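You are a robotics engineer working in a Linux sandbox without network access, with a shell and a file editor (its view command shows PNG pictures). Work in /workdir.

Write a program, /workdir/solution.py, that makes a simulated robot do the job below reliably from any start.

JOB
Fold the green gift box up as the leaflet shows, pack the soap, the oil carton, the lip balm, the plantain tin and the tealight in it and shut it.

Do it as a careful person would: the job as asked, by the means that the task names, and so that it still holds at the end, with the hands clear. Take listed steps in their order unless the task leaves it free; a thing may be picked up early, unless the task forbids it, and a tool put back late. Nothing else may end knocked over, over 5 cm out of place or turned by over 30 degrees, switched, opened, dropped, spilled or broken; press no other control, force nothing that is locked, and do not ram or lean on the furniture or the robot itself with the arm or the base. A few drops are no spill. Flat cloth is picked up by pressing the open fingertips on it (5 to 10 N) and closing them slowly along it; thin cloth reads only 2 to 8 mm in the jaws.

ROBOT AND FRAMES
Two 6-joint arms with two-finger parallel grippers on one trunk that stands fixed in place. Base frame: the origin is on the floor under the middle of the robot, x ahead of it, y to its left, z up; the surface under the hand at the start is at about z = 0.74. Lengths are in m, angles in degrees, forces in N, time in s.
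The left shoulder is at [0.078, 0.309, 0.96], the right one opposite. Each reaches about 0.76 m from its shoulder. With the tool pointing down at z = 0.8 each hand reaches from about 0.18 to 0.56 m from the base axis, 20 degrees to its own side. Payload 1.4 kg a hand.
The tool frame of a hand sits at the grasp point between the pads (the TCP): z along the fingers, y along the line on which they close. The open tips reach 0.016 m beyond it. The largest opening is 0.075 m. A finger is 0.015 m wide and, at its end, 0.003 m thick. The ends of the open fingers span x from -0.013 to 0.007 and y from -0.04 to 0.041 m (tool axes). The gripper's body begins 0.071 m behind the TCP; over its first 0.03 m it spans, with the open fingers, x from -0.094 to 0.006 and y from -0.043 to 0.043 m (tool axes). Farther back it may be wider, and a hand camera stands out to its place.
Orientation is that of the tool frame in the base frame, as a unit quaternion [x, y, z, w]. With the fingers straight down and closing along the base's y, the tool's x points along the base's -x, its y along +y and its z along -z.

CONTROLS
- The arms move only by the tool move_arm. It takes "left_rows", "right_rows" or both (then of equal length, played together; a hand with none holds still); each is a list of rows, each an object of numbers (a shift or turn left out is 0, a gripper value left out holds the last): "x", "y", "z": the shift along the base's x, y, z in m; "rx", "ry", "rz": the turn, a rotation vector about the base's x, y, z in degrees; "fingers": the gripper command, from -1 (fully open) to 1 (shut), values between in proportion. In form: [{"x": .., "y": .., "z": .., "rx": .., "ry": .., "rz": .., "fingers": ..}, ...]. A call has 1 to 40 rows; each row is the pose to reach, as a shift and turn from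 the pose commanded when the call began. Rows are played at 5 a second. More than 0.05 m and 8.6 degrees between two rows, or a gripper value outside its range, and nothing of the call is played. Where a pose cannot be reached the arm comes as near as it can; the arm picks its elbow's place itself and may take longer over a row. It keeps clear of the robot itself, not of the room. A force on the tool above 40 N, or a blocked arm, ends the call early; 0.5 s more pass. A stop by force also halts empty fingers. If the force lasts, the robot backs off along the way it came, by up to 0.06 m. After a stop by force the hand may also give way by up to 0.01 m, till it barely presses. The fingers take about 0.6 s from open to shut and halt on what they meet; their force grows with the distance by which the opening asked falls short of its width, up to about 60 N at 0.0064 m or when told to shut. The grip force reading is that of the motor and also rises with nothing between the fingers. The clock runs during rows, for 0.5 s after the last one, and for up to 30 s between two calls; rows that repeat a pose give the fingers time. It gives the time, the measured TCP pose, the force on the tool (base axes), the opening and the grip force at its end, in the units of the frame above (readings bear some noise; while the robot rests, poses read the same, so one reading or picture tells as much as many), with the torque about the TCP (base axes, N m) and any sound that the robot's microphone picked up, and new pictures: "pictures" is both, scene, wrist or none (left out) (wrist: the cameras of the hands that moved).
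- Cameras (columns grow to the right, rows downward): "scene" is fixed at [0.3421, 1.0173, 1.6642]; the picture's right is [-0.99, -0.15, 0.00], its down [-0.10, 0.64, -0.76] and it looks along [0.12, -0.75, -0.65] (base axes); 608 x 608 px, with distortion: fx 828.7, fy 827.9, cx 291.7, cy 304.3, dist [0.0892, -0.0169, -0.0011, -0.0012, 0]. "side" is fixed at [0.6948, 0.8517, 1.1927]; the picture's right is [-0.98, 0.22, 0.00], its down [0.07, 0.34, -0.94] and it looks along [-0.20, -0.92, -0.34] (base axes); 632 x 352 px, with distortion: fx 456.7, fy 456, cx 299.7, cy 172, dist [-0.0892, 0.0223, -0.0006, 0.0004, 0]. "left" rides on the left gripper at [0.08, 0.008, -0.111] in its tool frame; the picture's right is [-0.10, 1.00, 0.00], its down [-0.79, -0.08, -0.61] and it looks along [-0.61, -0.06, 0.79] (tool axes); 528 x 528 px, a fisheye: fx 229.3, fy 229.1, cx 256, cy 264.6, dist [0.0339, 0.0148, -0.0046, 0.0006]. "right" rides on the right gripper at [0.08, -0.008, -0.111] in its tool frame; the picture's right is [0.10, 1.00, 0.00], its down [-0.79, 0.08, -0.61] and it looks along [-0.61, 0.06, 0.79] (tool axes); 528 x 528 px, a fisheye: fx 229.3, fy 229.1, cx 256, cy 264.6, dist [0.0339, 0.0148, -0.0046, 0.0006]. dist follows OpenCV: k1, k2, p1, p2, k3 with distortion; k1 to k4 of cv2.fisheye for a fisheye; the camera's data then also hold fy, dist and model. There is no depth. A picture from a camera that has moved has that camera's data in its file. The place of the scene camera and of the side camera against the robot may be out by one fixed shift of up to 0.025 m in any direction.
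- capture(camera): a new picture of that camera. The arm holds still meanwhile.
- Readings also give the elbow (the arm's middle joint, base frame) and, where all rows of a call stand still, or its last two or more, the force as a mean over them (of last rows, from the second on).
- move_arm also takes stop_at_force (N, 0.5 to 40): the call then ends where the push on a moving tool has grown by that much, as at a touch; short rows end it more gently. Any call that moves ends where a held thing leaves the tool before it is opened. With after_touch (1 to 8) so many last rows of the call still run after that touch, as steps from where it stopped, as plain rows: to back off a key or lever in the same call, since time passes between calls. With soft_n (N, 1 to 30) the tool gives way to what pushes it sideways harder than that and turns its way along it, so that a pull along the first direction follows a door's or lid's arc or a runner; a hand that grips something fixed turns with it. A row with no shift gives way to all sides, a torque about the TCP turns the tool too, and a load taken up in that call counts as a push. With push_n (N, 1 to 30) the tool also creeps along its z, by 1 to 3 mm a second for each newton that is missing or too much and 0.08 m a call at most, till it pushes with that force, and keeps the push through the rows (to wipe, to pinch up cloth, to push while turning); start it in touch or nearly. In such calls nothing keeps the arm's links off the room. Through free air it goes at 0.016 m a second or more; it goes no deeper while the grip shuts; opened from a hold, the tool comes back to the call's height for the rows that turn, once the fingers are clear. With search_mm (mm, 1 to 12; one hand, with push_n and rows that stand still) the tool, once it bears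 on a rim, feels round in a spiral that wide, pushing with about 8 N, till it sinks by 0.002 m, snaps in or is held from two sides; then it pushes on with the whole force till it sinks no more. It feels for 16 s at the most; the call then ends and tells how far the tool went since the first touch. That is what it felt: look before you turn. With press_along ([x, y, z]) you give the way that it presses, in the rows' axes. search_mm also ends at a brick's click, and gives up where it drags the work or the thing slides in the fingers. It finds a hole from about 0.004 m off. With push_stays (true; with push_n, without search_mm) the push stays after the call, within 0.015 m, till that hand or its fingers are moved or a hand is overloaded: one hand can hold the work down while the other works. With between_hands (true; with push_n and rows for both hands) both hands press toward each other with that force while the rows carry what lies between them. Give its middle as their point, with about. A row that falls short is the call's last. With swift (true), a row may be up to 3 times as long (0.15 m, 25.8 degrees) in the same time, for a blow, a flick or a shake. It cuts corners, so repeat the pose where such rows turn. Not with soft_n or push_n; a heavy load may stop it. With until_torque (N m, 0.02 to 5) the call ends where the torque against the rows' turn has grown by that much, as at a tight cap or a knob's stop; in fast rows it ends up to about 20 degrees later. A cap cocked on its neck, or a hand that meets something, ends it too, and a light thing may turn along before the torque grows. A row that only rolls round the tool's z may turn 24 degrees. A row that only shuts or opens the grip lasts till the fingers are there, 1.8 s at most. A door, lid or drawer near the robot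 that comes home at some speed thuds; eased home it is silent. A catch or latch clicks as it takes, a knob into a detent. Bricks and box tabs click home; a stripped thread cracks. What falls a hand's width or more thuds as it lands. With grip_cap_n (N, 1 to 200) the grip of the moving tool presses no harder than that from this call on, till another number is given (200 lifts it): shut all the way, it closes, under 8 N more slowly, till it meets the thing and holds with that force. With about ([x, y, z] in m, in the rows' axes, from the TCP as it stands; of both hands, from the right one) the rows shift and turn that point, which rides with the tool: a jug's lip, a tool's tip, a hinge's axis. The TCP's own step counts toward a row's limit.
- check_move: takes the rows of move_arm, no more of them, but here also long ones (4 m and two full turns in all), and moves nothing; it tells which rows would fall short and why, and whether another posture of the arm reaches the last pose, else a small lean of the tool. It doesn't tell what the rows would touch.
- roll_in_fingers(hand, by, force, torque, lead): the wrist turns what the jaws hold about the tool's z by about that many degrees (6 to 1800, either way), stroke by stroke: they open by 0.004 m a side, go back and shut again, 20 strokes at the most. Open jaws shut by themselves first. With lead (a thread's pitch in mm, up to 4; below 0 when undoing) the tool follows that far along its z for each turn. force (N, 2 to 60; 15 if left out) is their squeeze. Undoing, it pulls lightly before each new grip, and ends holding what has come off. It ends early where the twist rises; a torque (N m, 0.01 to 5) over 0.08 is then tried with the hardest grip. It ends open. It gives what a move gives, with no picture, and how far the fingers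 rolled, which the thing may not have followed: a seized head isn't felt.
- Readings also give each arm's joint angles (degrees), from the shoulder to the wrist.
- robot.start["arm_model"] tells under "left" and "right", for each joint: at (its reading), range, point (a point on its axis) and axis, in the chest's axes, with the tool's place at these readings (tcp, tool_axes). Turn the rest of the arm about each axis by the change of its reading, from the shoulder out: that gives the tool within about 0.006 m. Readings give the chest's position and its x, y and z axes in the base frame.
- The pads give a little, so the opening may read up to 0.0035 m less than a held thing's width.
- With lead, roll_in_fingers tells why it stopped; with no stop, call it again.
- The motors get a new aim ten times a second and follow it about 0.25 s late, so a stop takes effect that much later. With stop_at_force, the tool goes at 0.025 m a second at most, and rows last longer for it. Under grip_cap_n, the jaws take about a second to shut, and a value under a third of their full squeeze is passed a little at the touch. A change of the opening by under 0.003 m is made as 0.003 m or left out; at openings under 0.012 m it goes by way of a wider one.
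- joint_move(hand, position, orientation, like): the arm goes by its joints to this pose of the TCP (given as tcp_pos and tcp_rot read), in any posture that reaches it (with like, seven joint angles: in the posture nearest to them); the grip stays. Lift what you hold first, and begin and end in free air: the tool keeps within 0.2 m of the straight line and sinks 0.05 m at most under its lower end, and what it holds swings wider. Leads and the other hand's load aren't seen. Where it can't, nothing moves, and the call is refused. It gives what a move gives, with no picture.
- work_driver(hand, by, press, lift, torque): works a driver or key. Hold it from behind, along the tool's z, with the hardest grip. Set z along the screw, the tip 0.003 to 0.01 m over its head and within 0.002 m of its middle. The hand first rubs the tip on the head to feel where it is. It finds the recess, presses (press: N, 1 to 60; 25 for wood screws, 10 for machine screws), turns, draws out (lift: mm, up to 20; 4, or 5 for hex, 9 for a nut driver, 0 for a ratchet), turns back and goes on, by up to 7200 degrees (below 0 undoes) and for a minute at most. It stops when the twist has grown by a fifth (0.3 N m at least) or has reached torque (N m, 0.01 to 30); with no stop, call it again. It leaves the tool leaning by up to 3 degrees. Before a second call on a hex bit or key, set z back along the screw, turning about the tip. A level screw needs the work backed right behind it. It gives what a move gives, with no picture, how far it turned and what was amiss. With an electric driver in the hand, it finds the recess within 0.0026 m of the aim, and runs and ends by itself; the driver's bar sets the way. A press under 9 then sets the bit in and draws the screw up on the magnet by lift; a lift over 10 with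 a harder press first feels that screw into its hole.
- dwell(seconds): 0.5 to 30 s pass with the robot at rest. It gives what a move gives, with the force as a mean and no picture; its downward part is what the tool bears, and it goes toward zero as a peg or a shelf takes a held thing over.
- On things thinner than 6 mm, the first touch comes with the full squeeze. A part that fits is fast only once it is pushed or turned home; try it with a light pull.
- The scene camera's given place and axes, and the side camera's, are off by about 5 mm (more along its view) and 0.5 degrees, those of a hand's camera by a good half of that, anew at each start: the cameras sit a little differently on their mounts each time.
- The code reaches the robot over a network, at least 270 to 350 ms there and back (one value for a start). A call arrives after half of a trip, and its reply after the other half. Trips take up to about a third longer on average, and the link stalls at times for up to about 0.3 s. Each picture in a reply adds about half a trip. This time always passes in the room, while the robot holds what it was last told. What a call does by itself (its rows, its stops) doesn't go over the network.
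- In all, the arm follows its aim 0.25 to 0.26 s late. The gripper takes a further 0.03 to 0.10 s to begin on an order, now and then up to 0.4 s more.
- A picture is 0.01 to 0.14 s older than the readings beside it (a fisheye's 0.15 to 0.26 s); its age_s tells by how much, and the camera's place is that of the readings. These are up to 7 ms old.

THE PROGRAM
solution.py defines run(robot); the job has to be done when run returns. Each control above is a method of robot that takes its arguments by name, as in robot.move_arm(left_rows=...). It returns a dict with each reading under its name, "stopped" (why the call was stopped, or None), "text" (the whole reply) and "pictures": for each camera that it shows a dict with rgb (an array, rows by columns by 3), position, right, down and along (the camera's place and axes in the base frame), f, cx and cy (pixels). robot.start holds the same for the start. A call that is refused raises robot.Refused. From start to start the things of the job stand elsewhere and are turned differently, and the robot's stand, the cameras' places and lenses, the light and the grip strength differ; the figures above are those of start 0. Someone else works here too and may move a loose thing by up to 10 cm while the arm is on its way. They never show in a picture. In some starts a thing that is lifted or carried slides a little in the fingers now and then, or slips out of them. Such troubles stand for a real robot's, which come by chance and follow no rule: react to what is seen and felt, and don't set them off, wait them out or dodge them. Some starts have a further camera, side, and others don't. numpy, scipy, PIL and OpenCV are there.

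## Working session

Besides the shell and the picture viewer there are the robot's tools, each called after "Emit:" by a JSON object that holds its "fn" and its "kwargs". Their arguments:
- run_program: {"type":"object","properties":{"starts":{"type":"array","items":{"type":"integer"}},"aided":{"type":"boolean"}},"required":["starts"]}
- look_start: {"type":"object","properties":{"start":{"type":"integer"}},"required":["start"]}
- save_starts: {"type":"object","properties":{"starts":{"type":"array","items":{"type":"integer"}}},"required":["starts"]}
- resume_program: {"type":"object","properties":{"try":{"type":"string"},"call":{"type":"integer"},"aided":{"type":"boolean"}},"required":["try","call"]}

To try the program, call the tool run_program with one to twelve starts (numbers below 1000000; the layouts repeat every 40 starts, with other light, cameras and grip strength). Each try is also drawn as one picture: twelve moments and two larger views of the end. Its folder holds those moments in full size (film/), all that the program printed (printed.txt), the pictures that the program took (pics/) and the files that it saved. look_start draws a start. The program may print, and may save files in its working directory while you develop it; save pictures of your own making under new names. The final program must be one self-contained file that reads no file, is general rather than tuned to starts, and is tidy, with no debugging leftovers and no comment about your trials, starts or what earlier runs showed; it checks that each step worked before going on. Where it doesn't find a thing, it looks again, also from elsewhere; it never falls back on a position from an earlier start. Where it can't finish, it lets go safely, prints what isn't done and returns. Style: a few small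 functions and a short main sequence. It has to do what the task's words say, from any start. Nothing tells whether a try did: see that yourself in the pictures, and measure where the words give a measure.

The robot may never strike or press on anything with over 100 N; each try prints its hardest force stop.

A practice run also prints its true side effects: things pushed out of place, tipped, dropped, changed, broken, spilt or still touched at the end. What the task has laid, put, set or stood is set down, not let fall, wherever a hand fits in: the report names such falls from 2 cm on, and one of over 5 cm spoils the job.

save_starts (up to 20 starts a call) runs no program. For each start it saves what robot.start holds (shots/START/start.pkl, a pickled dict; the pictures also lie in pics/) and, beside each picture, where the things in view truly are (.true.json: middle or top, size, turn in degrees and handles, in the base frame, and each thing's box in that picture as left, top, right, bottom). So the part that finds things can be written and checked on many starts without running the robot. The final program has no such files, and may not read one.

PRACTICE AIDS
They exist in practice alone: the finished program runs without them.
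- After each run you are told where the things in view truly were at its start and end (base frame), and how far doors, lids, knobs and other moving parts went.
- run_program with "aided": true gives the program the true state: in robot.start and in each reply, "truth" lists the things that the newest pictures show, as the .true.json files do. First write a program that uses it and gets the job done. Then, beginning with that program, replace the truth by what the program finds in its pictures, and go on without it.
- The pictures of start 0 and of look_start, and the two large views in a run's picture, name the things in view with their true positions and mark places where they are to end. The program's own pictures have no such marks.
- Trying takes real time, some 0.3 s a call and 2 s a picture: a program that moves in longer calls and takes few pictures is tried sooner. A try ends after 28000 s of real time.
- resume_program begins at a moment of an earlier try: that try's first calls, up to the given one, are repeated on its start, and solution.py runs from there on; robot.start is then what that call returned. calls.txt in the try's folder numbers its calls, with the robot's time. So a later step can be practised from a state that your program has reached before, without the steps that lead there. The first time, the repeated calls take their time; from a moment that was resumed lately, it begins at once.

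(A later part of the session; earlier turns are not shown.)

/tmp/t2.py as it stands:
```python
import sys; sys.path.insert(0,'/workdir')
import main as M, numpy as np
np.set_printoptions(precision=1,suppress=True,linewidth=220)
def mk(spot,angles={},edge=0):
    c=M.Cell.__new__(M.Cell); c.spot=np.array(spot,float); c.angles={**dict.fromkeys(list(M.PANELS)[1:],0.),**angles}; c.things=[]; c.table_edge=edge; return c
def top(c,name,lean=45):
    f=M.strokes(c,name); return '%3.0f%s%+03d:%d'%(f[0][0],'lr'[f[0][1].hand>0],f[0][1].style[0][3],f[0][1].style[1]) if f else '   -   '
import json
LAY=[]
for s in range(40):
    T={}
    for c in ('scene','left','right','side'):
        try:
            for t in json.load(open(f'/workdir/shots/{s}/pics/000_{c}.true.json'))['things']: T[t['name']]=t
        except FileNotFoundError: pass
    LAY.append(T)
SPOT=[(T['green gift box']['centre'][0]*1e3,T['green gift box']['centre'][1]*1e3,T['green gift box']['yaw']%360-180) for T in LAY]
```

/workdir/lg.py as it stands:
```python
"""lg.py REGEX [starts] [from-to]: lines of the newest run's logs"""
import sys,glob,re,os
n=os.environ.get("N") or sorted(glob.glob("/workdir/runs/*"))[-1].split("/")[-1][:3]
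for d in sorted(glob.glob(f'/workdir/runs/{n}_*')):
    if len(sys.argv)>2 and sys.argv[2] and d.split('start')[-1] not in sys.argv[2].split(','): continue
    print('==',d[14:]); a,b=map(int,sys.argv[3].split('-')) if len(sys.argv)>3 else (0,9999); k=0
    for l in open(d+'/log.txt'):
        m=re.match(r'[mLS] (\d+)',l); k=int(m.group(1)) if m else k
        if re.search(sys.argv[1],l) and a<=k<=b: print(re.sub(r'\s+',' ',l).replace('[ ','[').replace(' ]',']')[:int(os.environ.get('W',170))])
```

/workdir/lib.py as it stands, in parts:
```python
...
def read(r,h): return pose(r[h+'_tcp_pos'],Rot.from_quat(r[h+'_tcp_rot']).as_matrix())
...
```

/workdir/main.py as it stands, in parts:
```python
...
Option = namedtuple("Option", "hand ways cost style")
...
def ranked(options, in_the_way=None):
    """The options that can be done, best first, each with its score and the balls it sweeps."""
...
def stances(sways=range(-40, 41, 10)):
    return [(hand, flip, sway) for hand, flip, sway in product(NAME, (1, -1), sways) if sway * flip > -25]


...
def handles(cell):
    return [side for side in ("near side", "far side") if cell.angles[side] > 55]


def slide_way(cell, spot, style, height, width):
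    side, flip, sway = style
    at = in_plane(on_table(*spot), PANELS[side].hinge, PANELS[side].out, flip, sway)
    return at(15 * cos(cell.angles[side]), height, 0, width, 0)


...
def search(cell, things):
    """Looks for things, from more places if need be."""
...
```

```bash
cd /workdir; for s in 17 28 30 36; do W=130 python3 lg.py '^[SXBwK]|STOP stopped.*force' $s | sed -E 's/(box\([^)]*\)).*/\1/; s/\[[^]]*\]+//g' | awk '/^S.*(crease|slide)/{printf " <%s %s %s %s %s %s %s %s>%s", $3,$4,$5,$6,$7,$8,$9,$10,($4=="crease"?"\n":""); next} /^S/{next} /^K/{if($2=="top"||$2=="flap") printf "%s%s %s %s; ", $3,$4,$5,$6; else printf "%s%s %s %s; ", $4,$5,$6,$7; next} {print "\n" $0}' | sed 's/lean//g; s/sway/s/g; s/  */ /g'; done
```

```text
== 087_start17
l45 s10 0->8; l36 s0 8->19; l45 s20 20->40; l45 s20 41->86; <t148 crease near side box(382 2 2) >
 <t168 slide box(367 4 0) >l45 s20 -0->-0; l45 s20 -0->-0; l45 s20 -0->1; r45 s20 1->20; l45 s10 20->39; r45 s10 40->86; <t371 crease far side box(370 5 0) >
l55 s10 0->0; l55 s10 0->0; l55 s10 0->0; l55 s10 0->0; l55 s20 0->12; r46 s10 12->11; r46 s10 11->27; r46 s10 27->76; <t802 crease top box(380 -4 -1) >
r45 s0 -0->20; r45 s0 20->43; r45 s0 43->97; <t1012 crease far wing box(381 22 -4) >
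 <t1041 slide box(400 -1 0) >r36 s0 0->0; r36 s0 0->3; r45 s20 3->18; r36 s0 17->32; r36 s0 33->39; <t1227 slide box(398 4 0) >r36 s0 39->46; r36 s0 46->49; <t1339 slide box(400 3 0) >r36 s0 48->48; r36 s0 49->79; r36 s0 79->82; r36 s0 82->84; <t1482 crease near wing box(402 6 2) >
r45 s0 0->2; r45 s0 2->21; r45 s0 21->40; r45 s0 40->41; r45 s10 41->70; <t1601 crease flap box(403 41 -1) >
 <t1628 slide box(401 0 0) >
B 935 File "/workdir/main.py", line 897, in approach| raise Blocked("the box has moved")|main.Blocked: the box has moved| 
 <t2185 slide box(397 -6 0) >
B 1041 File "/workdir/main.py", line 581, in guide| raise Blocked("the hand is held up")|main.Blocked: the hand is held up| 

B 1108 /main.py", line 912, in run_step| raise Failed(complaint.format(*what))|main.Failed: the lid's flap is not tucked in| 

wall 2467 

== 087_start28
r45 s20 -0->11; r36 s20 11->27; r36 s20 27->41; r36 s20 41->72; <t159 slide box(416 1 0) >l36 s20 72->81; <t195 crease near side box(415 2 0) >
 <t216 slide box(369 -1 0) >l45 s20 0->-1; r45 s20 -0->0; r45 s20 0->9; r45 s10 10->33; r45 s10 33->84; <t368 crease far side box(364 -4 2) >
l55 s10 -0->8; l55 s20 8->23; <t680 slide box(367 -3 0) >r46 s10 23->70; <t715 crease top box(369 1 -1) >
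r45 s0 -0->0; r45 s0 0->7; r45 s0 7->11; r45 s0 11->31; r45 s0 31->86; <t976 crease far wing box(367 22 -1) >
 <t1007 slide box(399 -3 0) >r36 s0 -0->3; r45 s0 2->6; r36 s0 5->5; r45 s20 5->23; r36 s0 22->33; r36 s0 34->42; <t1238 slide box(399 4 0) >r36 s0 41->80; r36 s0 80->88; <t1313 crease near wing box(397 3 -1) >
r45 s0 0->11; r45 s0 11->34; r45 s0 34->35; r45 s0 35->45; r45 s10 46->69; <t1427 crease flap box(399 36 -5) >
 <t1452 slide box(401 3 0) >
wall 1885 

== 087_start30
r36 s0 0->6; r45 s10 6->19; r45 s20 19->38; r45 s20 38->85; <t182 crease near side box(388 10 -4) >
 <t210 slide box(369 3 0) >l45 s20 -0->-0; l45 s30 -0->-0; <t288 slide box(370 2 0) >l45 s20 -0->-0; r45 s20 -0->-0; <t388 slide box(369 1 0) >l45 s20 -0->-0; r45 s20 -0->-0; l45 s30 -0->-0; <t516 slide box(367 2 0) >r45 s20 -0->-0; l45 s30 -0->-0; <t613 slide box(368 0 0) >r45 s30 -0->-2; r45 s30 -2->-2; <t704 slide box(365 2 0) >r45 s30 -2->-2; l36 s30 -2->-2; r36 s30 -2->-2; l45 s30 -2->-1; <t882 slide box(367 3 0) >l36 s30 -1->-0; l36 s30 -0->-0; r36 s30 -0->-2; <t1001 slide box(366 2 1) >r36 s30 -2->-2; l45 s20 -1->-0; <t1097 slide box(367 4 1) >l36 s20 -0->0; l45 s30 0->2; <t1175 slide box(366 3 1) >l36 s20 2->2; l45 s30 2->12; 
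m 566 t1251 move<stroke l (93 40 23) e(23 -1 3) w34 g4 box(384 -6 0)
l45 s10 12->53; r45 s10 54->84; <t1306 crease far side box(391 -8 1) >
 <t1339 slide box(368 1 0) >l55 s10 0->5; l55 s10 5->14; r46 s10 14->30; r46 s10 30->74; <t1662 crease top box(372 -9 0) >
r45 s0 1->-2; r45 s0 -2->2; r45 s0 2->9; r45 s0 9->27; r45 s0 27->80; r45 s0 80->98; <t1941 crease far wing box(378 3 1) >
 <t1969 slide box(399 0 0) >r36 s0 -0->0; r36 s0 0->8; r36 s0 8->8; r36 s0 8->13; r36 s0 14->22; r36 s0 22->25; r36 s0 25->24; <t2173 slide box(400 3 0) >r36 s0 22->29; r36 s0 30->35; <t2265 slide box(396 4 0) >r36 s0 34->39; r36 s0 39->70; r36 s10 70->76; r36 s0 76->79; r36 s0 79->80; r36 s0 80->80; r36 s0 80->82; r36 s10 82->83; r36 s10 83->86; <t2574 crease near wing box(399 8 4) >
r45 s0 0->2; r45 s0 2->2; r45 s0 2->5; r45 s0 5->5; r45 s0 5->4; r45 s0 4->8; r45 s10 7->23; r45 s0 24->40; r45 s0 40->40; r45 s10 41->69; <t2817 crease flap box(400 46 0) >
 <t2842 slide box(398 5 1) >
wall 3246 

== 087_start36
r45 s10 -0->2; r45 s10 2->10; r45 s10 10->31; r45 s10 31->78; r45 s10 78->84; <t245 crease near side box(394 -117 -19) >
 <t274 slide box(370 6 0) >l45 s20 -0->1; l45 s20 1->2; l45 s30 2->3; r45 s30 3->17; l45 s10 17->36; l45 s10 36->83; <t462 crease far side box(383 1 -2) >
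 <t494 slide box(369 1 0) >l55 s10 -0->5; l55 s10 5->16; r55 s10 15->47; r46 s10 47->77; <t814 crease top box(381 -3 -2) >
 <t841 slide box(365 1 0) >r45 s0 -0->0; r45 s0 0->8; r45 s0 8->25; r45 s0 25->80; r45 s0 80->93; <t1160 crease far wing box(376 28 -1) >
 <t1188 slide box(400 0 -1) >r36 s0 0->2; r36 s0 2->6; r36 s0 6->12; r36 s0 12->20; r36 s0 20->31; r36 s0 31->77; r36 s0 77->88; <t1376 crease near wing box(402 2 1) >
r45 s0 0->2; r45 s0 2->16; r45 s0 16->39; r45 s0 39->39; r45 s0 39->65; <t1484 crease flap box(399 16 -3) >
 <t1509 slide box(400 5 0) >
wall 1973 
```

```bash
cd /workdir; W=150 python3 lg.py '^[mLK]' 30 98-215 | grep -v "stroke l\|stroke r\|travel" | sed 's/move<//'
```

```text
== 087_start30
m 98 t201 slide l (-121 -19 23) e(3 1 1) w2 g58 box(369 3 0) 
m 99 t203 settle<slide l (-118 -18 23) e(1 -0 1) w2 g58 
m 100 t205 slide l (-118 -17 75) e(-0 -1 -0) w41 g0 ns=84 
L 103 slide<run_step l [151, 196] d[-1.1 -1.8 0.] err [-0.3 0.6 -0.1 -2.1 -1.7 2.7] 
m 109 t219 prise l (124 43 11) e(-0 -3 2) w63 g0 
m 110 t220 settle<prise l (121 40 8) e(3 -0 5) w63 g0 
m 111 t224 prise l (114 43 1) e(0 -3 1) w63 g0 
m 112 t230 prise l (115 43 2) e(-0 -3 -0) w62 g12 
m 113 t233 prise l (97 42 16) e(7 -2 9) w33 g0 box(374 1 0) 
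K far side l lean45 sway20 -0->-0 true 0 
m 123 t248 prise l (125 2 12) e(-2 -2 1) w63 g0 
m 124 t249 settle<prise l (125 -2 13) e(-1 2 0) w63 g0 
m 125 t253 prise l (116 4 2) e(-2 -4 -0) w63 g0 
m 126 t259 prise l (116 4 1) e(-1 -4 0) w61 g7 
m 127 t262 prise l (98 0 18) e(6 -0 6) w38 g0 box(382 -4 0) 
K far side l lean45 sway30 -0->-0 true 0 
L 136 approach<slide l [160, 194] d[-0.2 -1.6 -0.1] err [-0.7 0.9 -0.1 -2.5 -1.5 2.3] 
m 137 t279 slide l (-103 3 20) e(-0 -3 2) w2 g54 ns=90 
m 138 t280 slide l (-117 8 22) e(1 -1 2) w2 g54 box(370 2 0) 
m 139 t281 settle<slide l (-116 9 23) e(-0 -2 1) w2 g54 
m 140 t284 slide l (-114 7 74) e(-2 -0 1) w40 g0 ns=84 
L 143 slide<run_step l [156, 196] d[-0.8 -1.9 0.1] err [-0.7 0.8 0.1 -2.6 -1.3 2.3] 
m 149 t296 prise l (126 42 12) e(-3 -2 1) w64 g0 
m 150 t298 settle<prise l (124 39 12) e(-0 1 1) w64 g0 
m 151 t301 prise l (117 43 0) e(-2 -3 1) w64 g0 box(370 2 1) 
m 152 t307 prise l (116 42 1) e(-2 -2 -0) w59 g9 
m 153 t310 prise l (96 41 15) e(8 -1 10) w27 g0 box(373 1 0) 
K far side l lean45 sway20 -0->-0 true 0 
m 164 t337 prise r (123 -43 11) e(0 3 2) w64 g0 
m 165 t338 settle<prise r (122 -39 11) e(2 -1 2) w64 g0 
m 166 t342 prise r (116 -43 -2) e(-1 3 3) w64 g0 
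m 167 t348 prise r (115 -43 -1) e(-1 3 3) w62 g7 
m 168 t351 prise r (93 -44 9) e(11 4 15) w22 g0 box(379 -1 1) 
K far side r lean45 sway20 -0->-0 true 0 
L 178 approach<slide l [164, 199] d[0.5 -2.7 -0.6] err [-0.8 0.9 0.2 -2.7 -1.5 2.3] 
m 179 t378 slide l (-103 3 18) e(-0 -3 4) w2 g59 box(381 1 0) ns=90 
m 180 t380 slide l (-117 2 22) e(1 -1 2) w2 g59 box(369 1 0) 
m 181 t381 settle<slide l (-115 4 22) e(0 -2 2) w2 g59 
m 182 t383 slide l (-113 1 74) e(-2 1 1) w39 g0 ns=84 
L 185 slide<run_step l [157, 200] d[0.1 -1.6 -0.1] err [-0.7 0.9 0.3 -2.8 -1.3 2.2] 
m 191 t396 prise l (128 41 13) e(-4 -1 -0) w64 g0 
m 192 t398 settle<prise l (120 40 10) e(4 -0 3) w64 g0 
m 193 t401 prise l (114 44 0) e(0 -4 1) w64 g0 
m 194 t407 prise l (114 43 1) e(0 -3 1) w62 g5 
m 195 t410 prise l (97 42 17) e(8 -2 8) w31 g0 box(372 0 0) 
K far side l lean45 sway20 -0->-0 true 0 
m 206 t436 prise r (125 -42 12) e(-1 2 1) w64 g0 
m 207 t437 settle<prise r (122 -39 12) e(1 -1 1) w64 g0 
m 208 t441 prise r (117 -43 -1) e(-2 3 2) w64 g0 
m 209 t447 prise r (116 -43 -1) e(-2 3 2) w60 g10 
m 210 t450 prise r (96 -44 12) e(9 4 12) w29 g0 
K far side r lean45 sway20 -0->-0 true 0 
```

```bash
cd /workdir; cat > /tmp/st.py <<'E'
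import glob,re,collections,numpy as np
D=collections.defaultdict(list)
for f in sorted(glob.glob('/workdir/runs/*/log.txt')):
    n=int(f.split('/')[-2][:3]); s=f.split('/')[-2].split('start')[1]
    for l in open(f):
        m=re.match(r'K (.*) ([lr]) lean(\d+) sway(\d+) (-?\d+)->(-?\d+) true (-?\d+)',l)
        if m and int(m.group(5))<9: D[(m.group(1),int(m.group(4)))].append((n,s,int(m.group(5)),int(m.group(6)),m.group(2),m.group(3)))
for k in sorted(D):
    v=D[k]; g=np.array([b-a for _,_,a,b,*_ in v]); print(k,len(v),'gain>=4: %.2f'%(g>=4).mean(),'mean %.1f'%g.mean(),'runs',min(x[0] for x in v),max(x[0] for x in v),'starts',len({x[1] for x in v}))
E
python3 /tmp/st.py; cat > /tmp/q8.py <<'E'
exec(open('/tmp/t2.py').read())
A={'near side':84}
for name,extra in (('far side',{}),('far side',{'far side':30})):
  for y,p in ((0,0),(-40,0),(40,0),(0,20),(0,-20),(-60,20),(60,-20),(60,20),(-60,-20),(0,35),(0,-35)):
    print(name,extra,y,p,end=' ')
    for x in (320,335,350,370,385):
        c=mk((x,y,p),{**A,**extra},170); print(x,top(c,name),end=' | ')
    print()
E
python3 /tmp/q8.py; python3 - <<'E'
exec(open('/tmp/t2.py').read())
print([ (s,)+tuple(int(v) for v in SPOT[s]) for s in range(40)])
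E
```

```text
('far side', 0) 1 gain>=4: 1.00 mean 10.0 runs 87 87 starts 1
('far side', 20) 18 gain>=4: 0.11 mean 1.7 runs 87 87 starts 4
('far side', 30) 20 gain>=4: 0.20 mean 1.8 runs 87 87 starts 3
('far wing', 0) 12 gain>=4: 0.67 mean 7.1 runs 87 87 starts 5
('flap', 0) 24 gain>=4: 0.62 mean 7.5 runs 80 87 starts 5
('flap', 10) 1 gain>=4: 1.00 mean 16.0 runs 87 87 starts 1
('near side', 0) 2 gain>=4: 1.00 mean 8.5 runs 87 87 starts 2
('near side', 10) 4 gain>=4: 0.75 mean 7.8 runs 87 87 starts 3
('near side', 20) 1 gain>=4: 1.00 mean 11.0 runs 87 87 starts 1
('near side', 30) 2 gain>=4: 1.00 mean 12.0 runs 87 87 starts 1
('near wing', 0) 12 gain>=4: 0.42 mean 2.9 runs 87 87 starts 4
('near wing', 20) 2 gain>=4: 1.00 mean 16.5 runs 87 87 starts 2
('top', 10) 12 gain>=4: 0.42 mean 3.2 runs 79 87 starts 5
('top', 20) 6 gain>=4: 0.67 mean 7.7 runs 79 87 starts 4
far side {} 0 0 320  26l-10:45 | 335  23l-10:45 | 350  21l-20:45 | 370  18l-20:45 | 385  13l-30:45 | 
far side {} -40 0 320  27r+00:45 | 335  26r+10:45 | 350  25r+10:45 | 370  21r+20:45 | 385  18r+20:45 | 
far side {} 40 0 320  27l+00:45 | 335  26l-10:45 | 350  25l-10:45 | 370  21l-20:45 | 385  18l-20:45 | 
far side {} 0 20 320  28l+00:45 | 335  27l+00:45 | 350  26l-10:45 | 370  25l-10:45 | 385  23l-10:45 | 
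far side {} 0 -20 320  28r+00:45 | 335  27r+00:45 | 350  26r+10:45 | 370  25r+10:45 | 385  23r+10:45 | 
far side {} -60 20 320  28r+00:45 | 335  27r+00:45 | 350  23l-10:45 | 370  21l-20:45 | 385  19l-20:45 | 
far side {} 60 -20 320  28l+00:45 | 335  27l+00:45 | 350  23r+10:45 | 370  21r+20:45 | 385  19r+20:45 | 
far side {} 60 20 320  28l+00:45 | 335  28l+00:45 | 350  28l+00:45 | 370  27l+00:45 | 385  26l-10:45 | 
far side {} -60 -20 320  28r+00:45 | 335  28r+00:45 | 350  28r+00:45 | 370  27r+00:45 | 385  26r+10:45 | 
far side {} 0 35 320  28l+00:45 | 335  28l+00:45 | 350  28l+00:45 | 370  27l+00:45 | 385  26l-10:45 | 
far side {} 0 -35 320  28r+00:45 | 335  28r+00:45 | 350  28r+00:45 | 370  27r+00:45 | 385  26r+10:45 | 
far side {'far side': 30} 0 0 320  28l+00:45 | 335  27l+00:45 | 350  26l-10:45 | 370  25l-10:45 | 385  23l-10:45 | 
far side {'far side': 30} -40 0 320  28r+00:45 | 335  28r+00:45 | 350  28r+00:45 | 370  27r+00:45 | 385  26r+10:45 | 
far side {'far side': 30} 40 0 320  28l+00:45 | 335  28l+00:45 | 350  28l+00:45 | 370  27l+00:45 | 385  26l-10:45 | 
far side {'far side': 30} 0 20 320  28l+00:45 | 335  28l+00:45 | 350  28l+00:45 | 370  27l+00:45 | 385  26l-10:45 | 
far side {'far side': 30} 0 -20 320  28r+00:45 | 335  28r+00:45 | 350  28r+00:45 | 370  27r+00:45 | 385  26r+10:45 | 
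far side {'far side': 30} -60 20 320  28r+00:45 | 335  28r+00:45 | 350  28r+00:45 | 370  28r+00:45 | 385  28r+00:45 | 
far side {'far side': 30} 60 -20 320  28l+00:45 | 335  28l+00:45 | 350  28l+00:45 | 370  28l+00:45 | 385  28l+00:45 | 
far side {'far side': 30} 60 20 320  28l+00:45 | 335  28l+00:45 | 350  28l+00:45 | 370  28l+00:45 | 385  28l+00:45 | 
far side {'far side': 30} -60 -20 320  28r+00:45 | 335  28r+00:45 | 350  28r+00:45 | 370  28r+00:45 | 385  28r+00:45 | 
far side {'far side': 30} 0 35 320  28l+00:45 | 335  28l+00:45 | 350  28l+00:45 | 370  28l+00:45 | 385  27l+00:45 | 
far side {'far side': 30} 0 -35 320  28l+00:45 | 335  28r+00:45 | 350  28r+00:45 | 370  28r+00:45 | 385  27r+00:45 | 
[(0, 472, -79, -18), (1, 490, -77, -7), (2, 429, -2, 6), (3, 477, 1, -8), (4, 455, 0, -14), (5, 418, -17, -13), (6, 405, 42, -9), (7, 479, 14, 10), (8, 491, 3, -11), (9, 495, 99, -1), (10, 368, 68, 24), (11, 426, 80, -9), (12, 411, -19, 5), (13, 447, -54, 17), (14, 489, -61, -3), (15, 524, 43, -13), (16, 435, 9, -7), (17, 380, -8, 3), (18, 461, 69, 7), (19, 448, 8, -6), (20, 339, -24, 16), (21, 422, 98, 15), (22, 469, -50, 0), (23, 318, 46, 22), (24, 398, -106, -24), (25, 420, 94, -25), (26, 463, 74, -1), (27, 434, -10, -4), (28, 413, -29, -6), (29, 331, 74, -2), (30, 381, 21, -6), (31, 424, 103, -7), (32, 470, -80, 20), (33, 431, 47, 1), (34, 405, 19, -13), (35, 476, 52, -1), (36, 394, -103, -20), (37, 451, -33, -12), (38, 477, 66, 6), (39, 367, 33, 3)]
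```

```bash
cd /workdir; cat src/6_pack.py; python3 - <<'E'
exec(open('/tmp/t2.py').read())
for s in range(0,40,3):
    print(s,[int(v) for v in SPOT[s]],[(k[:4],int(t['centre'][0]*1e3),int(t['centre'][1]*1e3)) for k,t in LAY[s].items() if 'centre' in t and 'box' not in k])
E
```

```text
# ---------------------------------------------------------------- packing

GRIP = 15


def things_to_pack():
    """Each with its colour, its length, width and height, and its place in the box."""
    return [Thing("soap", "yellow", (70, 44, 21), (49, 16)),
            Thing("oil carton", "purple", (84, 23, 22), (44, -32)),
            Thing("lip balm", "pink", (74, 23, 22), (-48, -32)),
            Thing("plantain tin", "blue", (40, 40, 19), (-64, 16)),
            Thing("tealight", "yellow", (38, 38, 17), (-15, 16))]


def notice(thing, views, floor=0):
    """Updates a thing's place from the best of some pictures, if one shows it. Near hand cameras count most."""
    seen = [(fit - picture.fisheye * (np.linalg.norm(camera[:2, 3] - spot[:2]) / 1200 - 0.2), fit, spot)
            for picture, camera in views for fit, spot in thing.sightings(picture, camera, floor)]
    seen = [entry for entry in seen if min(entry[:2]) > 0.6]
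    if seen:
        thing.spot = max(seen, key=lambda entry: entry[0])[2]
    return bool(seen)


def search(cell, things):
    """Looks for things, from more places if need be."""
    for x, y in ((280, 450), (380, 300), (420, 480), (360, 20)):
        cell.park()
        views = []
        for hand, arm in cell.arms.items():
            arm.travel(Way(pose([x, -y * hand, 960], rz(-30 * hand) @ DOWN), OPEN))
            views += cell.look(arm)
            arm.park()
        things = [thing for thing in things if not notice(thing, views)]
        if not things:
            return
    raise Failed(f"the {things[0].name} is nowhere to be seen")


def grip_at(spot, sway):
    """Ways that have the pads round a thing at a spot, some height above it."""
    at = in_plane(on_table(*spot), (0, 0), 90, -1, sway)
    return lambda height, width: Way(at(0, 11 + height, 0, width, 0).pose @ pose([0, 0, 8]), width)


def best_grip(cell, thing, goal):
    """The hand, the turn of the grip on the thing and the tool's sway that suit both its place and its goal."""
    turns = range(0, 360, 20) if thing.round else (0, 180)
    options = [Option(hand, [grip_at(spot, sway)(height, thing.width + room_) for height in (0, 70)
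                             for spot, room_ in ((thing.spot + [0, 0, turn], 20), (goal, 8))],
                      0.3 * abs(sway) + 0.03 * abs((thing.spot[2] + turn - goal[2] + 180) % 360 - 180), (turn, sway))
               for hand, turn, sway in product(NAME, turns, range(-30, 31, 10))]
    found = ranked(options, obstacles(cell, [thing.name])) or ranked(options)
    return found[0][1] if found else None


def holding(arm, thing):
    return abs(arm.width() - thing.width + 1) < 5


def floor_at(cell, spot):
    """How far above the table a thing lies at a spot."""
    u, v, _ = carry(np.linalg.inv(cell.box()), [*spot[:2], TABLE])
    return CARD if abs(u) < 100 and abs(v) < 66 else 0


def take(cell, thing, goal):
    """Picks a thing up. Returns the arm and the tool's sway."""
    for _ in range(6):
        option, planned, floor = best_grip(cell, thing, goal), thing.spot, floor_at(cell, thing.spot)
        if not option:
            raise Failed(f"the {thing.name} is out of reach")
        arm, (turn, sway), wide = cell.arms[option.hand], option.style, thing.width + (12 if floor else 20)
        cell.arms[-arm.hand].park()
        arm.travel(grip_at(planned + [0, 0, turn], sway)(70, OPEN))
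        if not notice(thing, cell.look(arm)[1:], floor):
            search(cell, [thing])
            continue
        turned = 0 if thing.round else (thing.spot[2] - planned[2] + 90) % 180 - 90
        if np.linalg.norm((thing.spot - planned)[:2]) > 20 or abs(turned) > 15:
            continue
        at = grip_at([*thing.spot[:2], planned[2] + turn + turned], sway)
        arm.move(at(55, wide), at(floor + 26, wide), step=12)
        arm.settle()
        arm.move(at(floor, wide), step=8)
        arm.settle()
        arm.move(at(floor, thing.width), at(floor, 0), wait=2, cap=GRIP)
        arm.move(at(floor + 30, 0), step=10, cap=GRIP)
        if holding(arm, thing):
            return arm, sway
        arm.move(at(floor, 0), at(floor, wide), at(60, wide), step=10, cap=GRIP)
    raise Failed(f"the {thing.name} cannot be picked up")


def slip(arm, thing, view):
    """How far a held thing is off the middle of the pads, less what the hand's picture leaves in doubt."""
    middle = carry(arm.where(), [0, 0, 8])
    fit, spot = max(thing.sightings(*view, middle[2] - TABLE - 11), key=lambda seen: seen[0], default=(0, middle))
    off = spot[:2] - middle[:2]
    size = np.linalg.norm(off)
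    return np.r_[off * (1 - 12 * (1 - fit) / size), 0] if fit > 0.5 and 12 * (1 - fit) < size < 35 else np.zeros(3)


def bring(cell, thing, goal):
    """Carries a thing to the spot that goal gives, sets it down and looks where it is."""
    arm, sway = take(cell, thing, goal())
    arm.travel(grip_at(goal(), sway)(70, 0), cap=GRIP)
    off = slip(arm, thing, cell.look(arm)[1])
    at, wide, floor = grip_at(goal() - off, sway), thing.width + 9, floor_at(cell, goal())
    if holding(arm, thing):
        for height in (floor + 28, floor + 5):
            arm.move(at(height, 0), step=8, cap=GRIP)
            arm.settle(cap=GRIP)
        arm.move(at(floor - 2, 0), wait=1, cap=GRIP)
        arm.move(at(floor - 1, wide), at(floor + 26, wide), at(70, wide), step=10, cap=GRIP)
    arm.move(at(70, OPEN))
    if not notice(thing, cell.look(arm)[1:], floor):
        search(cell, [thing])


def distance(A, B):
    return np.linalg.norm(A[:, None, :2] - B[:, :2], axis=2).min()


def recheck(cell):
    """Finds anew the things that the scene camera shows to have moved."""
    cell.park()
    views, moved = cell.look(), []
    for thing in cell.things:
        before = thing.spot
        if notice(thing, views) and np.linalg.norm((thing.spot - before)[:2]) > 20:
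            moved.append(thing)
        thing.spot = before
    if moved:
        search(cell, moved)


def clear_way(cell, stations):
    """Sets aside the things that the blank would meet on its way through some spots."""
    def in_the_way(thing, spot, margin):
        return distance(thing.rim(spot), swept) < margin - 25 or distance(thing.rim(spot), stays) < margin

    recheck(cell)
    route, outline = [cell.spot, *stations], carry(np.linalg.inv(cell.box()), cell.edges())
    swept = np.vstack([carry(on_table(*spot), outline) for a, b in zip(route, route[1:]) for spot in np.linspace(a, b, 6)])
    stays = np.vstack([carry(on_table(*spot), outline) for spot in stations])
    ys = [thing.spot[1] for thing in cell.things]
    grid = np.mgrid[cell.table_edge + 60:550:15, min(ys) - 60:max(ys) + 30:15].reshape(2, -1).T
    for thing in sorted(cell.things, key=lambda thing: -abs(thing.spot[1])):
        for _ in range(3):
            if not in_the_way(thing, thing.spot, 28):
                break
            others = np.vstack([other.rim() for other in cell.things if other is not thing])
            spots = (np.array([x, y, yaw]) for x, y in sorted(grid, key=lambda p: np.hypot(*(p - thing.spot[:2])))
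                     for yaw in (thing.spot[2], 0))
            free = next((spot for spot in spots if not in_the_way(thing, spot, 42)
                         and distance(thing.rim(spot), others) > 28 and best_grip(cell, thing, spot)), None)
            if free is None:
                break
            try:
                bring(cell, thing, lambda: free)
            except Blocked:
                cell.back_off()


def is_packed(cell, thing):
    """Whether a thing lies in the box, clear of where the wings and the flap come down."""
    u, v, _ = carry(np.linalg.inv(cell.box()), thing.rim()).T
    return abs(u).max() < 92 and -66 < v.min() and v.max() < 50


@until(is_packed, 5, "the {.name} is not in the box")
def pack(cell, thing):
    bring(cell, thing, lambda: np.array([*carry(cell.box(), [*thing.slot, 0])[:2], cell.spot[2]]))

0 [472, -79, -18] [('soap', 446, 315), ('oil ', 457, -520), ('lip ', 488, -429), ('plan', 388, 185), ('teal', 555, 187), ('lave', 230, 660)]
3 [477, 1, -8] [('soap', 408, 374), ('oil ', 396, -380), ('lip ', 394, -317), ('plan', 339, 295), ('teal', 486, 300)]
6 [405, 42, -9] [('soap', 371, 435), ('oil ', 368, -358), ('lip ', 361, -274), ('plan', 292, 322), ('teal', 414, 338)]
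9 [495, 99, -1] [('soap', 488, 404), ('oil ', 490, -421), ('lip ', 514, -318), ('plan', 484, 324), ('teal', 589, 324), ('lid', 280, 830), ('lave', 280, 760), ('euca', 280, 830)]
12 [411, -19, 5] [('soap', 411, 362), ('oil ', 389, -405), ('lip ', 407, -324), ('plan', 387, 243), ('teal', 517, 263)]
15 [524, 43, -13] [('soap', 502, 336), ('oil ', 504, -427), ('lip ', 555, -339), ('plan', 450, 240), ('teal', 606, 264), ('lave', 280, 710), ('lid', 280, 710), ('euca', 280, 780)]
18 [461, 69, 7] [('soap', 409, 405), ('oil ', 470, -363), ('lip ', 477, -297), ('plan', 410, 296), ('teal', 532, 302)]
21 [422, 98, 15] [('soap', 408, 403), ('oil ', 428, -405), ('lip ', 436, -313), ('plan', 338, 320), ('teal', 495, 327)]
24 [398, -106, -24] [('soap', 339, 307), ('oil ', 380, -518), ('lip ', 389, -411), ('plan', 345, 199), ('teal', 458, 235)]
27 [434, -10, -4] [('soap', 407, 303), ('oil ', 403, -486), ('lip ', 397, -396), ('plan', 418, 216), ('teal', 513, 227)]
30 [381, 21, -6] [('soap', 387, 396), ('oil ', 372, -371), ('lip ', 363, -308), ('plan', 368, 312), ('teal', 440, 316)]
33 [431, 47, 1] [('soap', 394, 406), ('oil ', 390, -390), ('lip ', 453, -294), ('plan', 416, 277), ('teal', 496, 328)]
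36 [394, -103, -20] [('soap', 365, 305), ('oil ', 372, -458), ('lip ', 388, -408), ('plan', 292, 226), ('teal', 415, 190)]
39 [367, 33, 3] [('soap', 366, 426), ('oil ', 370, -418), ('lip ', 334, -302), ('plan', 323, 286), ('teal', 444, 269)]
```

```bash
cd /workdir; W=150 python3 lg.py '^[mLK]' 17 529-621 | grep -v "travel\|slide\|^L.*approach" | sed 's/move<//' | awk '!/stroke r/ || /=/' ; W=150 python3 lg.py '^[mLK]' 17 650-680 | grep -v "travel\|slide\|^L.*approach" | sed 's/move<//' | awk '!/stroke r/ || /=/'
```

```text
== 087_start17
m 535 t1244 set_anchor r (-103 -193 10) e(4 3 1) w75 g0 
m 536 t1245 settle<set_anchor r (-99 -192 11) e(1 2 0) w75 g0 
m 537 t1248 set_anchor r (-106 -194 -0) e(8 4 3) w75 g0 
m 538 t1252 squash r (-106 -195 17) e(39 5 -10) w29 g6 nw=79 
m 540 t1266 stroke r (-104 -192 26) e(6 2 -1) w74 g0 box(402 8 3) nw=45 
K near wing r lean36 sway0 39->46 true 45 
m 549 t1284 set_anchor r (-102 -194 9) e(3 4 2) w74 g0 
m 550 t1285 settle<set_anchor r (-100 -190 12) e(1 1 -1) w74 g0 
m 551 t1287 set_anchor r (-108 -193 -2) e(9 3 5) w74 g0 
m 552 t1291 squash r (-105 -195 16) e(38 7 -9) w28 g7 nw=80 
m 554 t1305 stroke r (-106 -191 26) e(8 1 -2) w74 g0 box(406 10 5) nw=48 
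K near wing r lean36 sway0 46->49 true 48 
m 577 t1357 set_anchor r (-105 -195 10) e(7 5 1) w74 g0 
m 578 t1358 settle<set_anchor r (-96 -189 12) e(-2 -1 -1) w74 g0 
m 579 t1360 set_anchor r (-106 -192 -1) e(7 2 3) w74 g0 
m 580 t1364 squash r (-105 -196 16) e(38 6 -9) w33 g6 nw=73 
m 582 t1378 stroke r (-105 -192 26) e(7 2 -2) w75 g0 box(403 6 2) nw=48 
K near wing r lean36 sway0 48->48 true 48 
m 591 t1397 set_anchor r (-104 -196 7) e(6 6 4) w75 g0 
m 592 t1398 settle<set_anchor r (-99 -192 10) e(1 2 1) w75 g0 
m 593 t1401 set_anchor r (-108 -194 -2) e(9 5 5) w75 g0 
m 594 t1405 squash r (-86 -197 6) e(19 8 1) w16 g0 nw=126 
m 596 t1419 stroke r (-106 -190 26) e(8 0 -2) w74 g0 nw=77 
K near wing r lean36 sway0 49->79 true 77 
m 601 t1426 set_anchor r (-92 -200 10) e(3 2 1) w56 g0 
m 602 t1427 settle<set_anchor r (-90 -199 11) e(1 1 0) w56 g0 
m 603 t1430 set_anchor r (-98 -202 -1) e(9 4 4) w56 g0 
m 604 t1434 squash r (-80 -203 6) e(13 5 1) w14 g1 nw=138 
m 606 t1447 stroke r (-106 -199 25) e(8 2 -1) w75 g0 nw=81 
K near wing r lean36 sway0 79->82 true 81 
m 611 t1454 set_anchor r (-91 -200 7) e(3 2 4) w53 g0 
m 612 t1456 settle<set_anchor r (-89 -198 10) e(2 -0 1) w53 g0 
m 613 t1458 set_anchor r (-96 -199 -2) e(8 2 5) w53 g0 
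m 614 t1463 squash r (-80 -202 5) e(14 4 2) w12 g0 nw=145 
m 616 t1477 stroke r (-105 -199 27) e(6 1 -2) w75 g0 nw=84 
K near wing r lean36 sway0 82->84 true 84 
== 087_start17
m 651 t1553 stroke r (-32 -248 25) e(1 6 1) w75 g0 flap=40 
K flap r lean45 sway0 21->40 true 40 
m 656 t1560 set_anchor r (-34 -242 10) e(4 0 1) w75 g0 
m 657 t1562 settle<set_anchor r (-29 -241 11) e(-1 -1 0) w75 g0 
m 658 t1564 set_anchor r (-37 -243 -1) e(7 1 4) w75 g0 
m 659 t1567 squash r (-39 -224 18) e(9 10 -6) w44 g4 box(403 31 -1) flap=73 
m 661 t1571 stroke r (-33 -247 26) e(3 5 0) w75 g0 box(403 42 -1) flap=41 
K flap r lean45 sway0 40->41 true 41 
m 670 t1584 set_anchor r (-5 -242 9) e(5 -0 2) w75 g0 
m 671 t1585 settle<set_anchor r (1 -242 10) e(-1 0 1) w75 g0 
m 672 t1588 set_anchor r (-6 -245 -0) e(6 3 3) w74 g0 
m 673 t1591 squash r (-8 -213 13) e(8 -0 -3) w30 g0 flap=121 
m 675 t1595 stroke r (-3 -250 26) e(3 8 -0) w75 g0 flap=69 
K flap r lean45 sway10 41->70 true 69 
```

```bash
cd /workdir; cat > /tmp/sl.py <<'E'
import glob,re
for f in sorted(glob.glob('/workdir/runs/087*/log.txt')):
    box=None; before=None
    for l in open(f):
        if l.startswith('L') and 'approach<slide' in l: before=box; hand=l.split()[3]
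        m=re.search(r'box\(([-\d ]+)\)',l)
        if m and l[0] in 'mL': box=m.group(1)
        if l.startswith('L') and 'slide<run_step' in l: print(f.split('/')[-2][4:],hand,before,'->',box,end=' | ')
    print()
E
python3 /tmp/sl.py; cat > /tmp/q9.py <<'E'
exec(open('/tmp/t2.py').read())
A={'near side':89,'far side':89,'near front ear':90,'far front ear':90,'near back ear':86,'far back ear':86,'front':89,'top':90,'inner':89,'far wing':90}
for ang in (0,40):
  for y,p in ((0,0),(0,15),(0,-15),(40,15),(40,-15),(0,25),(0,-25)):
    print(ang,y,p,end=' ')
    for x in (370,385,400,420,440,465):
        c=mk((x,y,p),{**A,'near wing':ang},170); print(x,top(c,'near wing'),end=' | ')
    print()
print('slide feasibility')
for goal in ((345,10,20),(380,10,20),(345,-10,-20),(380,-10,-20),(380,25,28)):
  for s in (9,15,24,25,32,0,30,36):
    c=mk(SPOT[s],{'near side':84},170)
    f=M.ranked(M.Option(hand,[M.slide_way(c,spot,style,z,30) for z in (25,80) for spot in (c.spot,goal)],0.3*abs(sway),style) for side in M.handles(c) for hand,flip,sway in M.stances(range(-20,21,10)) for style in [(side,flip,sway)])
    print(s,'%.0f'%f[0][0] if f else '-',end=' | ')
  print(goal,top(mk(goal,{'near side':84}),'far side'))
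E
python3 /tmp/q9.py
```

```text
start17 l 382 2 2 -> 367 4 0 | start17 l 381 22 -4 -> 400 -1 0 | start17 l 410 9 5 -> 397 4 0 | start17 l 406 10 5 -> 400 4 0 | start17 l 403 42 -1 -> 401 0 0 | start17 r 370 32 14 -> 341 41 7 | start17 l 341 41 7 -> 398 -5 0 | 
start23 r 305 37 22 -> 416 -8 5 | start23 r 416 -8 5 -> 416 -8 5 | start23 r 416 -8 5 -> 416 -8 5 | start23 r 416 -8 5 -> 416 -9 4 | start23 r 416 -9 4 -> 416 -9 5 | 
start28 l 427 -38 -6 -> 416 1 0 | start28 l 416 1 0 -> 369 -1 0 | start28 l 369 -15 1 -> 367 -3 0 | start28 l 367 22 -1 -> 399 -2 0 | start28 l 411 5 5 -> 400 3 0 | start28 l 399 37 -5 -> 401 4 0 | 
start30 l 388 10 -4 -> 369 3 0 | start30 l 382 -4 0 -> 370 2 0 | start30 l 382 2 1 -> 369 1 0 | start30 l 383 -4 1 -> 367 2 0 | start30 l 383 -2 1 -> 368 0 0 | start30 l 382 2 0 -> 365 2 0 | start30 l 385 2 0 -> 367 3 0 | start30 l 378 3 0 -> 366 2 1 | start30 l 378 0 1 -> 367 4 1 | start30 l 378 1 -1 -> 367 3 1 | start30 l 391 -8 1 -> 368 1 0 | start30 l 378 3 1 -> 399 0 0 | start30 l 410 4 5 -> 400 3 0 | start30 l 410 9 6 -> 396 4 0 | start30 l 401 46 0 -> 398 5 1 | 
start36 l 393 -116 -19 -> 370 6 0 | start36 l 383 1 -2 -> 369 1 0 | start36 l 381 -3 -2 -> 365 1 0 | start36 l 376 28 -1 -> 400 1 -1 | start36 l 399 17 -3 -> 400 4 0 | 
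start9 l 503 98 -1 -> 455 3 0 | start9 l 461 0 0 -> 378 1 0 | start9 l 392 -5 0 -> 377 1 0 | start9 l 385 -16 2 -> 376 1 0 | start9 l 374 24 -6 -> 460 -1 0 | 
0 0 0 370  15r+10:45 | 385  19r+00:45 | 400  20r+00:36 | 420  20r+00:36 | 440  19r+00:36 | 465  15r-10:36 | 
0 0 15 370  20r+00:36 | 385  16r+00:36 | 400  11r+00:36 | 420   2r+00:36 | 440  -7r+00:36 | 465    -    | 
0 0 -15 370  -0r+20:45 | 385   7r+10:45 | 400  16r+10:45 | 420  28r+00:45 | 440  26r-10:45 | 465  22r-10:45 | 
0 40 15 370  18r+00:36 | 385  14r-10:36 | 400   9l+30:36 | 420   2l+30:36 | 440  -1l+40:45 | 465  -9l+40:36 | 
0 40 -15 370  -0r+20:45 | 385   7r+10:45 | 400  16r+10:45 | 420  28r+00:45 | 440  26r-10:45 | 465  23r-10:45 | 
0 0 25 370  13l+30:45 | 385   6r+10:36 | 400   1r+10:36 | 420  -1l+40:45 | 440  -5l+40:45 | 465    -    | 
0 0 -25 370    -    | 385    -    | 400   2r+20:45 | 420  16r+10:45 | 440  28r+00:45 | 465  28r+00:45 | 
40 0 0 370  22r+00:45 | 385  20r+00:36 | 400  20r+00:36 | 420  18r+00:36 | 440  15r-10:36 | 465   5r-40:36 | 
40 0 15 370  13r+00:36 | 385   6r+00:36 | 400  -1r+00:36 | 420    -    | 440    -    | 465    -    | 
40 0 -15 370   7r+10:45 | 385  22r+00:45 | 400  28r+00:45 | 420  26r-10:45 | 440  24r-10:45 | 465  21r-20:45 | 
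40 40 15 370  10r-10:36 | 385   3r-10:36 | 400  -3r-20:36 | 420    -    | 440    -    | 465    -    | 
40 40 -15 370   7r+10:45 | 385  22r+00:45 | 400  28r+00:45 | 420  26r-10:45 | 440  25r-10:45 | 465  21r-20:45 | 
40 0 25 370   1r+20:36 | 385  -5r+20:36 | 400 -12r+20:36 | 420    -    | 440    -    | 465    -    | 
40 0 -25 370    -    | 385   6r+10:45 | 400  18r+00:45 | 420  28r+00:45 | 440  28r+00:45 | 465  26r-10:45 | 
slide feasibility
9 28 | 15 28 | 24 28 | 25 28 | 32 25 | 0 28 | 30 28 | 36 28 | (345, 10, 20)  27l+00:45
9 28 | 15 28 | 24 28 | 25 28 | 32 28 | 0 28 | 30 28 | 36 28 | (380, 10, 20)  25l-10:45
9 25 | 15 25 | 24 28 | 25 25 | 32 28 | 0 28 | 30 28 | 36 28 | (345, -10, -20)  27r+00:45
9 28 | 15 28 | 24 28 | 25 28 | 32 28 | 0 28 | 30 28 | 36 28 | (380, -10, -20)  25r+10:45
9 28 | 15 28 | 24 28 | 25 28 | 32 28 | 0 28 | 30 28 | 36 28 | (380, 25, 28)  26l-10:45
```

```bash
cd /workdir; cat replay.py; cat > /tmp/su.py <<'E'
import glob,re,numpy as np
R=[]
for f in sorted(glob.glob('/workdir/runs/087*/log.txt')):
    for l in open(f):
        m=re.match(r'L (\d+) (\S+) (\S) \[([\d, ]+)\] d\[([^\]]*)\]',l)
        if m:
            s=[int(x) for x in m.group(4).split(',')]; d=np.array([float(x) for x in m.group(5).split()])
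            R.append((sum(s),s,np.hypot(*d[:2]).round(),m.group(2),f.split('/')[-2][9:],m.group(1)))
R.sort()
for r in R[:22]: print(r)
print(len(R),np.percentile([r[0] for r in R],[5,25,50]))
print(sorted(r[1][0] for r in R if r[2]<8)[:30])
print([r for r in R if r[2]>6])
E
python3 /tmp/su.py
```

```text
"""offline replay of the looks of a run"""
import sys,glob,pickle,copy,cv2,numpy as np
sys.path.insert(0,'/workdir')
import main as M
np.set_printoptions(precision=1,suppress=True,linewidth=220)
def load(run):
    d=glob.glob(f'/workdir/runs/{run}*')[0]; L=pickle.load(open(d+'/looks.pkl','rb'))
    files=sorted(f for f in glob.glob(d+'/pics/*.png') if not f.split('/')[-1].startswith('000'))
    for l in L: l['files']=[files[k-1] for _,_,k in l['cams']]
    return L
def pictures(l): return [M.Picture({**c,'rgb':cv2.imread(f)[...,::-1]}) for (c,_,_),f in zip(l['cams'],l['files'])]
def cell_of(l):
    d,arms=copy.deepcopy(l['before']); c=M.Cell.__new__(M.Cell); c.__dict__.update(d,arms={})
    for h,a in arms.items(): c.arms[h]=M.Arm.__new__(M.Arm); c.arms[h].__dict__.update(a,cell=c,adrift=False)
    return c
def look(c,l):
    c.reply=l['reply']; P=pictures(l); c.call=lambda *a,**k: c.reply; c.capture=lambda cam: P[0] if cam=='scene' else P[1]
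    for a in c.arms.values(): a.adrift=False
    return c.look(c.arms[l['hand']] if l['hand'] else None,*l['loose'])
def draw(views,c,path,scale=1.5):
    ims=[]
    for p,cam in views:
        im=cv2.resize(np.uint8(p.rgb[...,::-1]),None,fx=scale,fy=scale)
        poses=np.linalg.inv(cam)@c.box()@M.panel_poses(c.angles)
        pts,own,px,n=M.green_edges(p,poses,list(M.INDEX.values()))
        for q in px: cv2.circle(im,tuple(np.int32(np.round((q+.5)*scale-.5))),1,(0,0,255),-1)
        ims.append(im)
    h=max(i.shape[0] for i in ims); cv2.imwrite(path,np.hstack([np.pad(i,((0,h-i.shape[0]),(0,0),(0,0))) for i in ims]))
def bad(c,l): return ' '.join('%s:%.0f/%.0f'%(k,v,l['ang'][k]) for k,v in c.angles.items() if k in l['ang'] and abs(v-l['ang'][k])>3.5)
(12, [10, 2], np.float64(173.0), 'approach<slide', '17', '935')
(24, [10, 14], np.float64(194.0), 'see_lid<tuck_lid', '17', '929')
(52, [52], np.float64(213.0), 'back_off<run_step', '17', '942')
(63, [59, 4], np.float64(194.0), 'approach<slide', '17', '946')
(100, [100], np.float64(2.0), 'back_off', '17', '1115')
(108, [108], np.float64(3.0), 'back_off<run_step', '17', '1048')
(111, [107, 4], np.float64(3.0), 'slide<run_step', '17', '953')
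(125, [125], np.float64(3.0), 'recheck<clear_way', '30', '591')
(137, [137], np.float64(2.0), 'recheck<clear_way', '30', '682')
(144, [144], np.float64(2.0), 'recheck<pack_things', '17', '737')
(145, [145], np.float64(2.0), 'recheck<clear_way', '30', '796')
(148, [148], np.float64(2.0), 'stand_back<run_step', '17', '735')
(151, [151, 0], np.float64(2.0), 'take<bring', '17', '767')
(167, [167, 0], np.float64(2.0), 'take<bring', '17', '741')
(173, [24, 149], np.float64(11.0), 'approach<hold_ridge', '17', '1034')
(179, [179], np.float64(2.0), 'recheck<clear_way', '17', '246')
(183, [95, 88], np.float64(2.0), 'lower_lid<tuck_lid', '17', '992')
(185, [138, 47], np.float64(2.0), 'approach<swing_panel', '9', '285')
(186, [56, 130], np.float64(1.0), 'stroke<next_stroke', '30', '732')
(187, [159, 28], np.float64(3.0), 'take<bring', '17', '792')
(188, [59, 129], np.float64(1.0), 'raise_wall<run_step', '30', '749')
(189, [111, 78], np.float64(2.0), 'approach<slide', '17', '958')
655 [204. 308. 352.]
[56, 59, 72, 80, 81, 82, 82, 82, 83, 84, 84, 87, 88, 90, 94, 94, 95, 95, 96, 98, 100, 103, 106, 106, 106, 107, 107, 108, 108, 111]
[(12, [10, 2], np.float64(173.0), 'approach<slide', '17', '935'), (24, [10, 14], np.float64(194.0), 'see_lid<tuck_lid', '17', '929'), (52, [52], np.float64(213.0), 'back_off<run_step', '17', '942'), (63, [59, 4], np.float64(194.0), 'approach<slide', '17', '946'), (173, [24, 149], np.float64(11.0), 'approach<hold_ridge', '17', '1034'), (195, [195], np.float64(7.0), 'recheck<clear_way', '30', '13'), (197, [197], np.float64(11.0), 'survey', '30', '3'), (197, [197], np.float64(11.0), 'survey', '30', '4'), (249, [249], np.float64(11.0), 'survey', '9', '3'), (250, [250], np.float64(11.0), 'survey', '9', '4'), (299, [299], np.float64(23.0), 'survey', '23', '3'), (299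, [299], np.float64(24.0), 'survey', '23', '4'), (300, [300], np.float64(7.0), 'recheck<clear_way', '23', '13'), (301, [195, 106], np.float64(9.0), 'search<survey', '30', '8'), (313, [313], np.float64(15.0), 'survey', '28', '3'), (315, [315], np.float64(15.0), 'survey', '28', '4'), (382, [194, 188], np.float64(7.0), 'search<survey', '30', '12'), (419, [299, 120], np.float64(12.0), 'search<survey', '23', '8'), (419, [315, 104], np.float64(11.0), 'search<survey', '28', '8'), (469, [297, 172], np.float64(7.0), 'search<survey', '23', '12')]
```

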